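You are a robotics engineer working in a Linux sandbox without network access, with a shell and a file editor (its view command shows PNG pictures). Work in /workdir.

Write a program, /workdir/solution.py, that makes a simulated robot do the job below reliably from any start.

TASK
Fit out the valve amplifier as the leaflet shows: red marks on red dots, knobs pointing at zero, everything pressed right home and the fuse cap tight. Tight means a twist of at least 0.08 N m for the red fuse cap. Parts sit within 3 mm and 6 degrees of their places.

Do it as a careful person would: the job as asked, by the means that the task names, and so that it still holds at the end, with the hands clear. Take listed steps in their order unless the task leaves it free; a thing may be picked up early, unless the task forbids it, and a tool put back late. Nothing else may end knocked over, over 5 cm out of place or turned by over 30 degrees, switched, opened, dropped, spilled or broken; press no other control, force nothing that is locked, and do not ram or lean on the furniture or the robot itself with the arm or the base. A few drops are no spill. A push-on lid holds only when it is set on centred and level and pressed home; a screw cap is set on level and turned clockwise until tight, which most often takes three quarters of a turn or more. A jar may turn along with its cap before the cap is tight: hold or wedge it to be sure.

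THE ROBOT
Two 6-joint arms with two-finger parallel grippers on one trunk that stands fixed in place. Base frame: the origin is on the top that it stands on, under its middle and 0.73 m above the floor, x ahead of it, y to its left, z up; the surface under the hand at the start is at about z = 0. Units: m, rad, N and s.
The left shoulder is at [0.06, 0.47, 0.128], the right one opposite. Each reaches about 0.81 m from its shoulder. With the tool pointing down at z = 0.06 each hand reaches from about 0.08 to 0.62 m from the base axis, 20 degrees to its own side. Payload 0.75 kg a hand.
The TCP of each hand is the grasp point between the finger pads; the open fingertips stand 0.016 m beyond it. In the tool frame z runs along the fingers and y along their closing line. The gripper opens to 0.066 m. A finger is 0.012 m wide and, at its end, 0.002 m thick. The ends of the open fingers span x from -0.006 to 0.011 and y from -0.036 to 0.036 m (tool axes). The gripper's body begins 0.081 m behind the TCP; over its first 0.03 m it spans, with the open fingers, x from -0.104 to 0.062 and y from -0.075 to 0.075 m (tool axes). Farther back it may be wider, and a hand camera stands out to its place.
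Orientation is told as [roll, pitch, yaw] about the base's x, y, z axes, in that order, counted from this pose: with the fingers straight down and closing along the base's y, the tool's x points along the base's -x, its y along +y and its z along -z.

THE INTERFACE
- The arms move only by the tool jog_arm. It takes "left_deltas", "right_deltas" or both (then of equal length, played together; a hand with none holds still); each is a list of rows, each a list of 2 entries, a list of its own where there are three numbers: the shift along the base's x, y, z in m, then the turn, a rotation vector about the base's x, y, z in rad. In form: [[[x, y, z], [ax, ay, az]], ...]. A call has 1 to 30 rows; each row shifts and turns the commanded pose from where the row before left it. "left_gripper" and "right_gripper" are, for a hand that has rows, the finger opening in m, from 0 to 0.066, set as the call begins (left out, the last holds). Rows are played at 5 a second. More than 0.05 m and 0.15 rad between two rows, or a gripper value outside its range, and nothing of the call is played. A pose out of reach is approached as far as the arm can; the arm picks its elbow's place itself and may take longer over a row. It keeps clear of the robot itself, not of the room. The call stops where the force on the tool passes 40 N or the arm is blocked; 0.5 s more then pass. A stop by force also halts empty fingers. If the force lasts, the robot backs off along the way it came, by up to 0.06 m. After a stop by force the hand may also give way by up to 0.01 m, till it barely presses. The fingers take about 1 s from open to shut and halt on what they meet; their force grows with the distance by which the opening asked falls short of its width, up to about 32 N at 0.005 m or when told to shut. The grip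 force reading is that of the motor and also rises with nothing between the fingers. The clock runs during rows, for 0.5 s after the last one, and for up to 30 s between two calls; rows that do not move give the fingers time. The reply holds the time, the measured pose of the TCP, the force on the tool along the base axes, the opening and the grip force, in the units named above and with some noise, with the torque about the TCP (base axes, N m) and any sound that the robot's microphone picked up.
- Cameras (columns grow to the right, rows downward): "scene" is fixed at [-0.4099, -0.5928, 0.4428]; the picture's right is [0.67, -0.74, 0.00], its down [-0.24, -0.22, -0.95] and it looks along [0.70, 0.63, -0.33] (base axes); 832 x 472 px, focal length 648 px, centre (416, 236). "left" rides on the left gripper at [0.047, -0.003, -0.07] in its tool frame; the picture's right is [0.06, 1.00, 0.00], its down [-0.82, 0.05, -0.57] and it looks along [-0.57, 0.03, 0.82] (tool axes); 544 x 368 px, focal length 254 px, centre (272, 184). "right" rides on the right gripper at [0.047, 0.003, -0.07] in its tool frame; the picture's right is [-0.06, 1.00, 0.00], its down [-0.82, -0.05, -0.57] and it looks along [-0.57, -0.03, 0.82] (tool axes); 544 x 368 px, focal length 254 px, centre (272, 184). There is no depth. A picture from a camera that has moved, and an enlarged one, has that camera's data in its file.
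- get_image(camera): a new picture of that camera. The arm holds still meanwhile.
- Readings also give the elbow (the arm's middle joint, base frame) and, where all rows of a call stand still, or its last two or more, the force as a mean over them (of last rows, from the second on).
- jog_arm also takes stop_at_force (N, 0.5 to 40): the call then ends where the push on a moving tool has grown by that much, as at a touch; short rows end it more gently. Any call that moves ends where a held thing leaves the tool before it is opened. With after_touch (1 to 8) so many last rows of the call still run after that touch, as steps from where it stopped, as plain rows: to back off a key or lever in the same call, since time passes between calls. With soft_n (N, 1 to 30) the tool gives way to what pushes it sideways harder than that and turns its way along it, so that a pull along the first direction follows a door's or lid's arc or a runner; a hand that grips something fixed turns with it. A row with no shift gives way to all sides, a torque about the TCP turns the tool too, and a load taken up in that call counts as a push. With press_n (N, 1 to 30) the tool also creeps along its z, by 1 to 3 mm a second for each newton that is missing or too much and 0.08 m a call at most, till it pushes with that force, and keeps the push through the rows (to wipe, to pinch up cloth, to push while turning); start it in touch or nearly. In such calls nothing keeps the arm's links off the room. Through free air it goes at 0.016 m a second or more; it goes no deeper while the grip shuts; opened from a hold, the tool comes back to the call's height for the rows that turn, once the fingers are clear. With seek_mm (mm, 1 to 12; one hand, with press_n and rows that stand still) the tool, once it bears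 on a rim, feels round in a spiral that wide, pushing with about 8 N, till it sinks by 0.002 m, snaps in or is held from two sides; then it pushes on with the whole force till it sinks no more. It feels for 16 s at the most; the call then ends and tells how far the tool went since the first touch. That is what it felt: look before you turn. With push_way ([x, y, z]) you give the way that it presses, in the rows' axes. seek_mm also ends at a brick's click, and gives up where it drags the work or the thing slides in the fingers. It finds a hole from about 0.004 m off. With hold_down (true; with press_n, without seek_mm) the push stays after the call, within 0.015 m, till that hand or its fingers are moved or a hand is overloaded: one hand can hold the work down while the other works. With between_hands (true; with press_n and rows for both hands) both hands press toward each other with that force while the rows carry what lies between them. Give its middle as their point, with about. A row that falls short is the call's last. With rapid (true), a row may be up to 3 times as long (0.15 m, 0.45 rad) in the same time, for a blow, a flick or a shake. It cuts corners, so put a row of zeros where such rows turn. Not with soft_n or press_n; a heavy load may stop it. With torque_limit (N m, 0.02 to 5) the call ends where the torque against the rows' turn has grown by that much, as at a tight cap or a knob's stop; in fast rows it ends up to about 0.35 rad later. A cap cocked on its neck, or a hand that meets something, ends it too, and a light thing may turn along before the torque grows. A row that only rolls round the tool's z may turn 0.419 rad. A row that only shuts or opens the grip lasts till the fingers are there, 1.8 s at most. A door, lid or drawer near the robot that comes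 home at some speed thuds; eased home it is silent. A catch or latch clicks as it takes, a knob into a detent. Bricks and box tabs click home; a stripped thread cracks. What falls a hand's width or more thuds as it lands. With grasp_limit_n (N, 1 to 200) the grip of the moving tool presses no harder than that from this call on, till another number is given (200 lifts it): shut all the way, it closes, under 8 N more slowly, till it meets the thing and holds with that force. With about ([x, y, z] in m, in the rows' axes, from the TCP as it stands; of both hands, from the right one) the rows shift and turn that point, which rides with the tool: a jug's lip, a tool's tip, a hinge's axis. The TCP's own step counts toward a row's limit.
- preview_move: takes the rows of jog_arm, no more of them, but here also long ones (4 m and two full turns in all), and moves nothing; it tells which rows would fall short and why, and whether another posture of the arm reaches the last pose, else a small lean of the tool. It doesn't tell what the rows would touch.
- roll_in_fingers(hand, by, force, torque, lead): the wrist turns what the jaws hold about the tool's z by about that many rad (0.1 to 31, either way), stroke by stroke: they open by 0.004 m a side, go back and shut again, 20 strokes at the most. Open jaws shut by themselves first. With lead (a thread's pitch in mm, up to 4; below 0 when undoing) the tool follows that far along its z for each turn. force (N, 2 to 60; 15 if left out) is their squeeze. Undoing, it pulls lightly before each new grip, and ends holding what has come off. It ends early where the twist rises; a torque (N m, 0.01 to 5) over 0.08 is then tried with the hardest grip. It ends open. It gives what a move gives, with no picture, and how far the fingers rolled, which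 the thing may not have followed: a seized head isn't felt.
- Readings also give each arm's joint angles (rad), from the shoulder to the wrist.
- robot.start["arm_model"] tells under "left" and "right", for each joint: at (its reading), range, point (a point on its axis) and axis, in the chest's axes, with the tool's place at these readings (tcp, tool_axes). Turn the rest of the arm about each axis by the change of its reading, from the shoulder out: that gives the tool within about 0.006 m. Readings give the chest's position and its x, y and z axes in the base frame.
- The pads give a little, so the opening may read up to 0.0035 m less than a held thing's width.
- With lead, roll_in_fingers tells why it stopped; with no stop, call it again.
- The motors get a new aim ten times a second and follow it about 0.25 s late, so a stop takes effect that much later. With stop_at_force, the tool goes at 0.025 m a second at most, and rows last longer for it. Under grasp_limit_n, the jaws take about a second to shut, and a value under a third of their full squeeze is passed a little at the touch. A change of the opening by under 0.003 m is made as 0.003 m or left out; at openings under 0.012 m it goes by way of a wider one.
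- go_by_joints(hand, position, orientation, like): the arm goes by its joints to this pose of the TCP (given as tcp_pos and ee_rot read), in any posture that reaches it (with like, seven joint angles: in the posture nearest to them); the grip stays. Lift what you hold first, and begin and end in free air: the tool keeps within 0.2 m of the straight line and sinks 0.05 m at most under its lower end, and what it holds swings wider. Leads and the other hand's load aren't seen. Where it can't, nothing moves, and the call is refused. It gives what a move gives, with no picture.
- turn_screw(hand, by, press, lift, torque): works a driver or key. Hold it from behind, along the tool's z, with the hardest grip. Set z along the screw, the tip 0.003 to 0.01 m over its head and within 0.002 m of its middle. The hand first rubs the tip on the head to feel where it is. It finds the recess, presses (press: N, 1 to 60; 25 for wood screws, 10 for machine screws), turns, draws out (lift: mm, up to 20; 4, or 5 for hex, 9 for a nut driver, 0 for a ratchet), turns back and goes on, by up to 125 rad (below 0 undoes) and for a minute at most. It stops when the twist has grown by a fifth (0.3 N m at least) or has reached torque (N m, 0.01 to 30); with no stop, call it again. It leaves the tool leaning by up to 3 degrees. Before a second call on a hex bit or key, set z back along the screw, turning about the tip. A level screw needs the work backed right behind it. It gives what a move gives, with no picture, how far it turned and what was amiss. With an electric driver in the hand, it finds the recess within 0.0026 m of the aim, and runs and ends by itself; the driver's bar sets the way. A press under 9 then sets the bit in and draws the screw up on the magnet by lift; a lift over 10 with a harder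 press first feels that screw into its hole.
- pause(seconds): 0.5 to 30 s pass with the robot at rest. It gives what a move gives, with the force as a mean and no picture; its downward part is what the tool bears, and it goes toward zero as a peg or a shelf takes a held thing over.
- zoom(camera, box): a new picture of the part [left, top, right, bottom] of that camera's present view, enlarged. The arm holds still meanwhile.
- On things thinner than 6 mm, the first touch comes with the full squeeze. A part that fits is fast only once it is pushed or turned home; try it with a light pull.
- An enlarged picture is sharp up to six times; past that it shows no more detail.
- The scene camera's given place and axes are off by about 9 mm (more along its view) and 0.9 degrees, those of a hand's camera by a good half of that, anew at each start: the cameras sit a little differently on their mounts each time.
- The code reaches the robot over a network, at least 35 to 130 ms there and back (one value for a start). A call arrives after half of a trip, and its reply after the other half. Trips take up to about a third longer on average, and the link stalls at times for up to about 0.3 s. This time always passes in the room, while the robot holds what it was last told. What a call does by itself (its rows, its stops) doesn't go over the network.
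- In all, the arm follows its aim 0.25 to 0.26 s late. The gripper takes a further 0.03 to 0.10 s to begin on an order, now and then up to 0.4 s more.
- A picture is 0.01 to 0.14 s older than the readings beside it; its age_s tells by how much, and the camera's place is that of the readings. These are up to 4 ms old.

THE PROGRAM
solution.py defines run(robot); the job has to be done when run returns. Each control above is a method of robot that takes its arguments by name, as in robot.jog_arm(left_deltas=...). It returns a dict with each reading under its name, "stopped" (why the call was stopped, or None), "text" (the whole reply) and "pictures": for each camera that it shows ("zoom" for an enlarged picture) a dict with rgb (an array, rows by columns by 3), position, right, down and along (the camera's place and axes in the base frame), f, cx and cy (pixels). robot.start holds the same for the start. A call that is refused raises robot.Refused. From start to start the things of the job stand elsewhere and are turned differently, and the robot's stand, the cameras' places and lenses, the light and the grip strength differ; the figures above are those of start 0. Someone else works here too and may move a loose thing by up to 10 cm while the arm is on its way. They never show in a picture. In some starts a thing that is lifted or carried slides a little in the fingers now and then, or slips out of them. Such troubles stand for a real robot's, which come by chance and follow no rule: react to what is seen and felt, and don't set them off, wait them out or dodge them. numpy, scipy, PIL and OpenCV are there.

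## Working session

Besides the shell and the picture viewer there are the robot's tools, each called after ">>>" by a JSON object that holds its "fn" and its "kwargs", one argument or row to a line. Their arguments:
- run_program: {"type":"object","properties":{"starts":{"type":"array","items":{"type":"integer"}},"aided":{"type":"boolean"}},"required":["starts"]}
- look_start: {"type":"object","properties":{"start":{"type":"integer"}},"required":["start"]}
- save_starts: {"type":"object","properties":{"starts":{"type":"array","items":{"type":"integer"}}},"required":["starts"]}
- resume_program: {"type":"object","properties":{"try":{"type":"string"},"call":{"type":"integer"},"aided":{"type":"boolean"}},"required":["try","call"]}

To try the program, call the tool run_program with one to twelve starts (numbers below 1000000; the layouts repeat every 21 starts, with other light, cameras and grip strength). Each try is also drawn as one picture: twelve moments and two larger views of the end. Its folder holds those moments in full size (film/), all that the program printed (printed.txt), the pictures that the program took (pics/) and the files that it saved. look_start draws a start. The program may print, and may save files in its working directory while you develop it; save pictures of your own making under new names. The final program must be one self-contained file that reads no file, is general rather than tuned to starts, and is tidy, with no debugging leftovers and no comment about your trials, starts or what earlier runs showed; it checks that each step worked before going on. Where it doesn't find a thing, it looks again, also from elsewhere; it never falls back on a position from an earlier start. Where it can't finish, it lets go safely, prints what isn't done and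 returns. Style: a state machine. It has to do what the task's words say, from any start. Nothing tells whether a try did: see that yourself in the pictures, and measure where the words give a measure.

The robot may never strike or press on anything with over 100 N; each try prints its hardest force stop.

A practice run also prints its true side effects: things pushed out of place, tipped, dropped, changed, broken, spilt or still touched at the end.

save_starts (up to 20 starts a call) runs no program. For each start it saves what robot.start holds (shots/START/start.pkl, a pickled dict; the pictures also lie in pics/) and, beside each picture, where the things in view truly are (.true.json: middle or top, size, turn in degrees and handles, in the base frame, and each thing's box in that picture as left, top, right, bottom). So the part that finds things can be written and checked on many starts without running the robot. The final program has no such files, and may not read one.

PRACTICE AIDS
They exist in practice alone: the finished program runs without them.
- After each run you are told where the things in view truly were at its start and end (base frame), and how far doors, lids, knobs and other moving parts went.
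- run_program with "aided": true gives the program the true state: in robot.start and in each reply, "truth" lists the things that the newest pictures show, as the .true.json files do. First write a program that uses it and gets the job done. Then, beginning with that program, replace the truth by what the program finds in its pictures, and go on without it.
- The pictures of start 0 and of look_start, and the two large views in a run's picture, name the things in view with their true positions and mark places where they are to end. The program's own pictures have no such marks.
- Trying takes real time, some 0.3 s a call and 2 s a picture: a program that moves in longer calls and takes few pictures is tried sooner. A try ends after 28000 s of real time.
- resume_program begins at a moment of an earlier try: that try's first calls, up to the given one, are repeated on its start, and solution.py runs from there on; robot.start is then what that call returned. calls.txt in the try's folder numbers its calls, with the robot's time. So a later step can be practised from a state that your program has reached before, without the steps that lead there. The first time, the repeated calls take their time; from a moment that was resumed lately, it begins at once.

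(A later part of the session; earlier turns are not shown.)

```bash
cd /workdir && ls && wc -l src/*.py && cp -r src bak/src_0420
```

```text
__pycache__
bak
build.py
core.py
dev_full.py
exp
lg.py
mont.py
pics
runs
sh.sh
shots
solution.py
src
st.py
start0
v
    39 src/00_head.py
     2 src/01_trace.py
   117 src/10_geometry.py
    59 src/20_kinematics.py
   304 src/30_arm.py
   170 src/40_space.py
    97 src/50_view.py
   150 src/52_chassis.py
   104 src/54_shapes.py
   145 src/56_fitting.py
   217 src/58_things.py
    60 src/60_looking.py
    96 src/62_examining.py
   132 src/64_finding.py
   197 src/70_cell.py
   166 src/74_planning.py
   191 src/80_handling.py
   276 src/84_inserting.py
    99 src/86_screwing.py
   248 src/90_job.py
  2869 total
```

```bash
cd /workdir && cat src/00_head.py src/01_trace.py src/10_geometry.py src/20_kinematics.py src/30_arm.py
```

```text
"""Fits out the valve amplifier: valves, capacitor, fuse, fuse cap, knobs and guard.

Units are m, rad, N and s unless a name or a comment says otherwise. A pose is a 4 x 4 matrix.
"""
import copy
import itertools
from contextlib import suppress
from dataclasses import dataclass, field, replace
from enum import Enum, auto
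from functools import cache, cached_property, partial

import cv2
import numpy as np
from scipy.optimize import least_squares, linear_sum_assignment
from scipy.spatial import ConvexHull
from scipy.spatial.transform import Rotation

MM = 0.001
DEG = np.pi / 180
UP = np.array([0.0, 0.0, 1.0])


class Setback(Exception):
    """A step did not work; the message says how that showed."""


class NoWay(Setback):
    """An arm has not moved, since there is no free way to its goal."""


class Slid(Setback):
    """A part is still held, but in another way than was planned for."""


class Missing(Setback):
    """It is not known where a thing is."""

    def __init__(self, kind):
        super().__init__(f"the {kind.name} has to be looked for")
def trace(tag, **values):
    pass
# ------------------------------------------------------------------------------------------------
# Geometry
# ------------------------------------------------------------------------------------------------

def shift(vector):
    """The pose(s) that move by a vector."""
    vector = np.asarray(vector, float)
    pose = np.zeros(vector.shape[:-1] + (4, 4)) + np.eye(4)
    pose[..., :3, 3] = vector
    return pose


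def turn(axis, angle):
    """The pose(s) that turn about the axis 'x', 'y' or 'z'."""
    angle = np.asarray(angle, float)
    i, j = {"x": (1, 2), "y": (2, 0), "z": (0, 1)}[axis]
    pose = np.zeros(angle.shape + (4, 4)) + np.eye(4)
    pose[..., i, i] = pose[..., j, j] = np.cos(angle)
    pose[..., j, i] = np.sin(angle)
    pose[..., i, j] = -np.sin(angle)
    return pose


def motion(vector):
    """The pose for six numbers: a shift, then a rotation vector."""
    pose = shift(vector[:3])
    pose[:3, :3] = cv2.Rodrigues(np.array(vector[3:6], float))[0]
    return pose


def rotation_vector(pose):
    return Rotation.from_matrix(pose[..., :3, :3]).as_rotvec()


def numbers(pose):
    """The six numbers of a pose; undoes motion()."""
    return np.concatenate([pose[..., :3, 3], rotation_vector(pose)], -1)


def inverse(pose):
    return np.linalg.inv(pose)


def moved(pose, points):
    """Points (n x 3) given in the frame of the pose(s), told in the frame outside."""
    return np.asarray(points, float) @ np.swapaxes(pose[..., :3, :3], -1, -2) + pose[..., None, :3, 3]


def place(pose, point=(0, 0, 0)):
    """One point given in the frame of the pose(s), told in the frame outside."""
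    return pose[..., :3, :3] @ np.asarray(point, float) + pose[..., :3, 3]


def on_table(x, y, yaw, z=0.0):
    return shift(np.stack(np.broadcast_arrays(x, y, z), -1)) @ turn("z", yaw)


def heading(pose):
    """The direction of a pose's x axis, seen from above."""
    return np.arctan2(pose[..., 1, 0], pose[..., 0, 0])


def flattened(pose):
    return on_table(pose[0, 3], pose[1, 3], heading(pose))


def lean(pose):
    """The angle between a pose's z axis and the upright."""
    return np.arccos(np.clip(pose[..., 2, 2], -1, 1))


def upright(pose):
    return lean(pose) < 45 * DEG


def wrapped(angle):
    return (angle + np.pi) % (2 * np.pi) - np.pi


def length(vectors):
    return np.linalg.norm(vectors, axis=-1)


def unit(vectors):
    return vectors / (length(vectors)[..., None] + 1e-15)


def grid(*axes):
    """All combinations of the values, one array for each list of values."""
    return [values.ravel() for values in np.meshgrid(*axes, indexing="ij")]


def circle(count):
    return np.arange(count) * 2 * np.pi / count


def lathe(profile, x=0.0, y=0.0, sides=32):
    """The corners of a round body; the profile lists heights and radii."""
    return [[x + r * np.cos(a), y + r * np.sin(a), z] for z, r in profile for a in circle(sides)]


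def brick(xs, ys, zs):
    return list(itertools.product(xs, ys, zs))


def between(first, last, count):
    """Poses from the first to the last along a straight line, both included."""
    share = np.linspace(0, 1, count)[:, None]
    poses = shift(place(first) + share * (place(last) - place(first)))
    swing = rotation_vector(last @ inverse(first))
    poses[:, :3, :3] = Rotation.from_rotvec(share * swing).as_matrix() @ first[:3, :3]
    return poses


def pointing(azimuth, tilt, roll):
    """Tool orientation(s): the fingers lean from straight down toward the azimuth, then roll."""
    return turn("z", azimuth) @ turn("y", np.pi - np.asarray(tilt)) @ turn("z", roll)
# ------------------------------------------------------------------------------------------------
# Kinematics of one arm. The six joints: waist, shoulder, elbow, forearm roll, wrist, tool roll.
# ------------------------------------------------------------------------------------------------

SIDES = {"left": 1, "right": -1}
SHOULDER = np.array([0.06, 0.47, 0.128])
UPPER_ARM = np.array([0.0596, 0.0, 0.3])
FOREARM = 0.3
HAND = 0.1998
# The ranges that are used: short of the stops, of the robot's body and of the singular postures.
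JOINT_LOW = np.array([-1.33, -1.2, 0.5, -3.02, 0.15, -3.02])
JOINT_HIGH = np.array([1.33, 1.2, 2.9, 3.02, 2.16, 3.02])


def shoulder_of(side):
    return SHOULDER * [1, side, 1]


def link_poses(side, joints):
    """The frames after each of the six joints, and the tool's."""
    joints = np.moveaxis(np.asarray(joints, float), -1, 0)
    waist = shift(shoulder_of(side)) @ turn("z", joints[0])
    upper_arm = waist @ turn("y", joints[1])
    elbow = upper_arm @ shift(UPPER_ARM) @ turn("y", joints[2])
    forearm = elbow @ shift(UP * FOREARM) @ turn("z", joints[3])
    wrist = forearm @ turn("y", joints[4])
    hand = wrist @ turn("z", joints[5])
    return waist, upper_arm, elbow, forearm, wrist, hand, hand @ shift(UP * HAND)


def tool_pose(side, joints):
    return link_poses(side, joints)[-1]


def solve_joints(side, tool, bend=1):
    """The joints for tool pose(s), NaN where out of reach; bend is the sign of the wrist's angle."""
    wrist = place(tool, -UP * HAND) - shoulder_of(side)
    waist = np.arctan2(wrist[..., 1], wrist[..., 0])
    upper, crook = length(UPPER_ARM), np.arctan2(UPPER_ARM[0], UPPER_ARM[2])
    cosine = (length(wrist) ** 2 - upper ** 2 - FOREARM ** 2) / (2 * upper * FOREARM)
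    fold = np.arccos(np.clip(cosine, -1, 1))
    shoulder = (np.arctan2(length(wrist[..., :2]), wrist[..., 2]) - crook
                - np.arctan2(FOREARM * np.sin(fold), upper + FOREARM * np.cos(fold)))
    rest = turn("y", -shoulder - fold - crook) @ turn("z", -waist) @ tool
    joints = np.stack([waist, shoulder, fold + crook,
                       np.arctan2(bend * rest[..., 1, 2], bend * rest[..., 0, 2]),
                       bend * lean(rest),
                       np.arctan2(bend * rest[..., 2, 1], -bend * rest[..., 2, 0])], -1)
    return np.where(np.abs(cosine)[..., None] <= 1, joints, np.nan)


def jacobian(side, joints, point):
    """How a point on the hand moves (rows 0 to 2) and turns (rows 3 to 5) with each joint."""
    frames = link_poses(side, joints)
    columns = []
    for frame, index in zip(frames, (2, 1, 1, 2, 1, 2)):
        axis = frame[..., :3, index]
        columns.append(np.concatenate([np.cross(axis, point - place(frame)), axis], -1))
    return np.stack(columns, -1)
# ------------------------------------------------------------------------------------------------
# One arm with its gripper and camera. The joints are soft and stick, so every move leads the
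# motors' aim by the sag and the friction, and exact moves are corrected on the readings.
# ------------------------------------------------------------------------------------------------

WIDE_OPEN = 0.066
STAND_OFF = 0.06
STICKING = np.array([4.0, 9.0, 7.5, 3.0, 3.5, 5.0]) * 1e-3
COMPLIANCE = np.array([6.5, 5.0, 5.0, 8.0, 10.0, 60.0]) * 1e-3
SAG_PER_LEVER = np.array([[0, 25, 0, 0, 0, 0], [0, 32, 37, 0, 0, 0], [0, 0, 0, 88, 60, 0]]) * 1e-3
ROW_SHIFT, ROW_TURN, ROWS_PER_CALL = 0.046, 0.138, 30
IDLE_FORCE, MOST_FORCE = 4.0, 34.0
STILL_ROW = [[0.0, 0.0, 0.0], [0.0, 0.0, 0.0]]


def camera_pose(picture):
    left, _, right = np.linalg.svd(np.array([picture[key] for key in ("right", "down", "along")]).T)
    pose = shift(picture["position"])
    pose[:3, :3] = left @ right
    return pose


class Link:
    """The robot's controls, with the newest readings and the count of parts heard to snap home."""

    def __init__(self, robot):
        self.robot = robot
        self.readings = robot.start
        self.snaps = 0

    def call(self, control, **arguments):
        try:
            reply = getattr(self.robot, control)(**arguments)
        except self.robot.Refused as refusal:
            raise Setback(f"{control} was refused: {refusal}") from refusal
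        if "left_tcp_pos" in reply:
            self.readings = reply
        self.snaps += ("snap" in str(reply.get("heard"))) - ("pop" in str(reply.get("heard")))
        return reply


class Arm:
    def __init__(self, link, name):
        self.link, self.name, self.side = link, name, SIDES[name]
        self.offsets = np.zeros(6)
        self.lead = np.zeros(6)
        self.gap = WIDE_OPEN
        self.held = self.grip = None
        self.refused = []
        picture = link.robot.start["pictures"][name]
        self.mount = self.given_mount = inverse(self.read_pose()) @ camera_pose(picture)
        self.size = np.array(picture["rgb"].shape[1::-1])
        self.focal = picture["f"]

    # Readings

    def reading(self, key):
        return np.array(self.link.readings[f"{self.name}_{key}"], float)

    def read_pose(self):
        pose = shift(self.reading("tcp_pos"))
        pose[:3, :3] = Rotation.from_euler("xyz", self.reading("ee_rot")).as_matrix()
        return pose @ turn("y", np.pi)

    def read_joints(self):
        """The motors' angles; the tool's pose gives them with more digits than their own reading."""
        rough = self.reading("joint angles")[[0, 1, 3, 4, 5, 6]] * [-self.side, 1, 1, -self.side, 1, -self.side]
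        fine = solve_joints(self.side, self.read_pose(), 1 if rough[4] >= 0 else -1)
        return fine if np.all(np.abs(fine - rough) < 0.01) else rough

    @property
    def joints(self):
        return self.read_joints() + self.offsets

    @property
    def tool(self):
        return tool_pose(self.side, self.joints)

    @property
    def opening(self):
        return float(self.reading("opening"))

    # What it holds

    def carried(self):
        """The held thing, with its pose brought up to date."""
        self.held.pose = self.tool @ inverse(self.grip.pose)
        return self.held

    @property
    def load(self):
        """The held thing as balls in the tool's frame, with some room for it to swing."""
        if self.held is None:
            return None
        centres, radii = placed_balls(inverse(self.grip.pose), self.held.kind.balls)
        return np.column_stack([centres, radii + 0.1 * length(centres)])

    def has_lost_hold(self):
        """Whether the held thing has left the fingers; with a very thin one their opening does not tell."""
        return bool(self.held) and (self.grip.lost or 4 * MM < self.grip.width and self.opening < max(self.grip.width - 0.012, 1.2 * MM))

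    # Reach

    def solve(self, tools, margin=0.0):
        """The joints for tool pose(s), NaN where out of reach or within the margin of a limit."""
        joints = solve_joints(self.side, tools)
        return np.where(self.leeway(joints)[..., None] >= margin, joints, np.nan)

    def leeway(self, joints):
        """How far the joints are from their limits and from postures that the robot has refused."""
        motors = joints - self.offsets
        return np.min([np.minimum(motors - JOINT_LOW, JOINT_HIGH - motors).min(-1),
                       *(length(joints - posture) - 0.15 for posture in self.refused)], 0)

    def within_range(self, joints):
        return np.clip(joints, JOINT_LOW + self.offsets + 0.1, JOINT_HIGH + self.offsets - 0.1)

    # Motion

    def sag(self, joints):
        frames = link_poses(self.side, joints)
        masses = place(frames[2]), place(frames[3]), place(frames[5], UP * HAND / 2)
        return -sum(per_lever * jacobian(self.side, joints, point)[..., 2, :]
                    for per_lever, point in zip(SAG_PER_LEVER, masses))

    def aim_for(self, joints, lead):
        return tool_pose(self.side, joints - self.offsets - self.sag(joints) + lead)

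    def leads_for(self, path):
        """By how much the aim has to lead the joints along a path, against their friction."""
        leads = [self.lead]
        for step in np.diff(path, axis=0):
            leads.append(np.clip(leads[-1] + 4 * step, -STICKING, STICKING))
        return np.array(leads)

    def plan_rows(self, path, pace):
        """Rows that run through the joint path, easing in and out, and the aim's lead at their end."""
        path = np.vstack([self.joints, path])
        steps = np.maximum(1, np.ceil(np.abs(np.diff(path, axis=0)).max(1) / 0.02)).astype(int)
        dense = np.vstack([np.linspace(a, b, n, endpoint=False) for a, b, n in zip(path, path[1:], steps)]
                          + [path[-1]])
        leads = self.leads_for(dense)
        aims = self.aim_for(dense, leads)
        effort = np.maximum(length(np.diff(place(aims), axis=0)) / ROW_SHIFT,
                            length(rotation_vector(aims[1:] @ inverse(aims[:-1]))) / ROW_TURN)
        effort = np.maximum(effort, np.abs(np.diff(dense, axis=0)).max(1) / 0.25)
        progress = np.concatenate([[0], np.cumsum(effort + 1e-9)])
        speeds = np.ones(int(progress[-1] / pace + 2.0))
        speeds[[0, -1]] = 0.5
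        marks = np.concatenate([[0], np.cumsum(speeds)]) * progress[-1] / speeds.sum()
        table = np.hstack([dense, leads])
        samples = np.array([np.interp(marks, progress, column) for column in table.T]).T
        return self.rows_through(self.aim_for(samples[:, :6], samples[:, 6:])), leads[-1]

    @staticmethod
    def rows_through(aims):
        shifts = np.diff(place(aims), axis=0)
        turns = rotation_vector(aims[1:] @ inverse(aims[:-1]))
        return [[a.tolist(), b.tolist()] for a, b in zip(shifts, turns)]

    def jog(self, rows, gap=None, **options):
        if gap is not None:
            self.gap = float(np.clip(gap, 0, WIDE_OPEN))
            options[f"{self.name}_gripper"] = self.gap
        reply = self.link.call("jog_arm", **{f"{self.name}_deltas": rows}, **options)
        if self.held and "left the tool" in str(reply["stopped"]):
            self.grip.lost = True
        return reply

    def can_follow(self, path):
        """Whether the robot's own check lets the whole path through."""
        rows, _ = self.plan_rows(path, 1.0)
        merged = []
        for chunk in np.array_split(np.array(rows), min(len(rows), ROWS_PER_CALL)):
            swing = np.eye(4)
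            for vector in chunk[:, 1]:
                swing = motion([0, 0, 0, *vector]) @ swing
            merged.append([chunk[:, 0].sum(0).tolist(), rotation_vector(swing).tolist()])
        reply = self.link.call("preview_move", **{f"{self.name}_deltas": merged})
        return "fall short" not in reply["text"]

    def play(self, rows, gap=None):
        """Plays rows in free air; a stop or a row that falls short is a setback."""
        for first in range(0, len(rows), ROWS_PER_CALL):
            reply = self.jog(rows[first:first + ROWS_PER_CALL], gap)
            if reply["stopped"] or "out of reach" in reply["text"]:
                self.lead = np.zeros(6)
                raise Setback(f"the {self.name} arm was held up: {reply['stopped'] or 'out of reach'}")

    def follow(self, path, pace=1.0, gap=None):
        rows, self.lead = self.plan_rows(path, pace)
        self.play(rows, gap)

    def reach(self, tools):
        """The joints for tool pose(s) that have to be in reach."""
        joints = self.solve(tools, margin=-0.012)
        if not np.isfinite(joints).all():
            raise Setback(f"the {self.name} arm cannot reach that far")
        return joints

    def line(self, tool, pace=0.25, gap=None):
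        """Takes the tool along a straight line."""
        self.follow(self.reach(between(self.tool, tool, 8)[1:]), pace, gap)

    def back_off(self, way, distance=STAND_OFF):
        """Takes the tool that way, as far as is in reach."""
        joints = self.solve(shift(np.linspace(0, distance, 9)[1:, None] * way) @ self.tool, margin=-0.012)
        path = list(itertools.takewhile(lambda posture: np.isfinite(posture[0]), joints))
        if path:
            self.follow(path, 0.2)

    def rates(self, joints, way):
        """How fast the joints turn (rad/m) while the tool goes that way."""
        return np.linalg.solve(jacobian(self.side, joints, place(tool_pose(self.side, joints))), [*way, 0, 0, 0])

    def lead_along(self, joints, way):
        """The lead that keeps the joints going while the tool goes that way."""
        return STICKING * np.clip(self.rates(joints, way) / 0.3, -1, 1)

    def settle(self, target, onward, points=((0, 0, 0),), tolerance=0.7 * MM, tries=4):
        """Brings points of the tool's frame to where the target pose puts them.

        Each try backs off a little and comes in again the way that the tool is to go on, so the
        joints stick alike each time and the error that was read can be taken off.
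        """
        goal = self.reach(target)
        sweep = np.outer([-2, -2, -0.8, 0.1, 0.7, 1, 1], np.where(self.rates(goal, onward) < 0, -STICKING, STICKING))
        for _ in range(tries):
            misses = moved(self.tool, points) - moved(target, points)
            if length(misses - 0.6 * np.outer(misses @ onward, onward)).max() < tolerance:
                break
            start, aims = self.aim_for(self.joints, self.lead), self.aim_for(goal, sweep)
            self.lead = sweep[-1]
            self.play(self.rows_through(np.concatenate([between(start, aims[0], 3)[:-1], aims])))

    def push(self, way, distance, point, limit):
        """Takes the tool straight along the way; the point, in its frame, is where it may meet something.

        Where it is held up, the aim is led by as much as the soft joints give under a force along
        the way alone, till something snaps home or the force has grown by limit(distance left).
        Returns the distance left.
        """
        target, left = shift(way * distance) @ self.tool, distance
        aim, force, felt, snaps = self.aim_for(self.joints, self.lead), 0.0, [], self.link.snaps
        while left > 0.6 * MM:
            pose = shift(-way * max(left - 2.5 * MM, 0)) @ target
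            goal = self.reach(pose)
            torques = jacobian(self.side, goal, place(pose, point))[:3].T @ way * force
            aim, last = self.aim_for(goal, self.lead_along(goal, way) + COMPLIANCE * torques), aim
            reply = self.jog(self.rows_through(between(last, aim, 3)))
            left, before = (place(target, point) - place(self.tool, point)) @ way, left
            felt.append(-self.reading("wrist_force") @ way)
            trace("push", arm=self, force=force, left=left, miss=numbers(inverse(shift(place(target, point))) @ self.tool @ inverse(target) @ shift(place(target, point))), reply=reply)
            if reply["stopped"]:
                self.lead = np.zeros(6)
                return left
            if before - left < MM:
                most = min(min(*felt[:2], IDLE_FORCE) + limit(left), MOST_FORCE)
                if self.link.snaps > snaps or felt[-1] > most or force > limit(left) + 6:
                    break
                force += 2.5
            elif before - left > 4 * MM:
                force = max(force - 2.5, 0.0)
        self.lead = solve_joints(self.side, aim) - self.read_joints() + self.sag(self.joints)
        self.relax(way)
        return left

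    def relax(self, way):
        """Takes the force off after a push."""
        lead = self.lead_along(self.joints, way) / 2
        self.jog(self.rows_through(between(self.aim_for(self.joints, self.lead), self.aim_for(self.joints, lead), 4)))
        self.lead = lead

    def seek(self, way, reach_mm):
        """Feels round, pushing along the way, till what the hand holds sinks into its hole; returns how far it sank."""
        trace("seek", arm=self, before=True)
        before = place(self.tool)
        self.jog([STILL_ROW] * 3, press_n=10, seek_mm=reach_mm, push_way=way.tolist())
        trace("seek", arm=self, before=False)
        self.lead = np.zeros(6)
        return (place(self.tool) - before) @ way

    def set_gap(self, gap, **options):
        return self.jog([STILL_ROW] * 4, gap, **options)

    # Camera

    def look(self, points=None, margin=0.0):
        """A picture, enlarged round the points if there are any."""
        if points is None:
            return View(self.link.call("get_image", camera=self.name)["pictures"][self.name], self)
        local = moved(inverse(self.tool @ self.mount), points)
        depth = np.maximum(local[:, 2:], 0.02)
        pixels = self.size / 2 + self.focal * local[:, :2] / depth
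        room = self.focal * margin / depth
        low = np.clip((pixels - room).min(0), 0, self.size)
        high = np.clip((pixels + room).max(0), 0, self.size)
        share = np.clip(((high - low) / self.size).max(), 1 / 5, 1)
        if share > 0.9:
            return self.look()
        half = self.size * share / 2
        middle = np.clip((low + high) / 2, half, self.size - half)
        box = np.round([*(middle - half), *(middle + half)]).astype(int).tolist()
        return View(self.link.call("zoom", camera=self.name, box=box)["pictures"]["zoom"], self)
```

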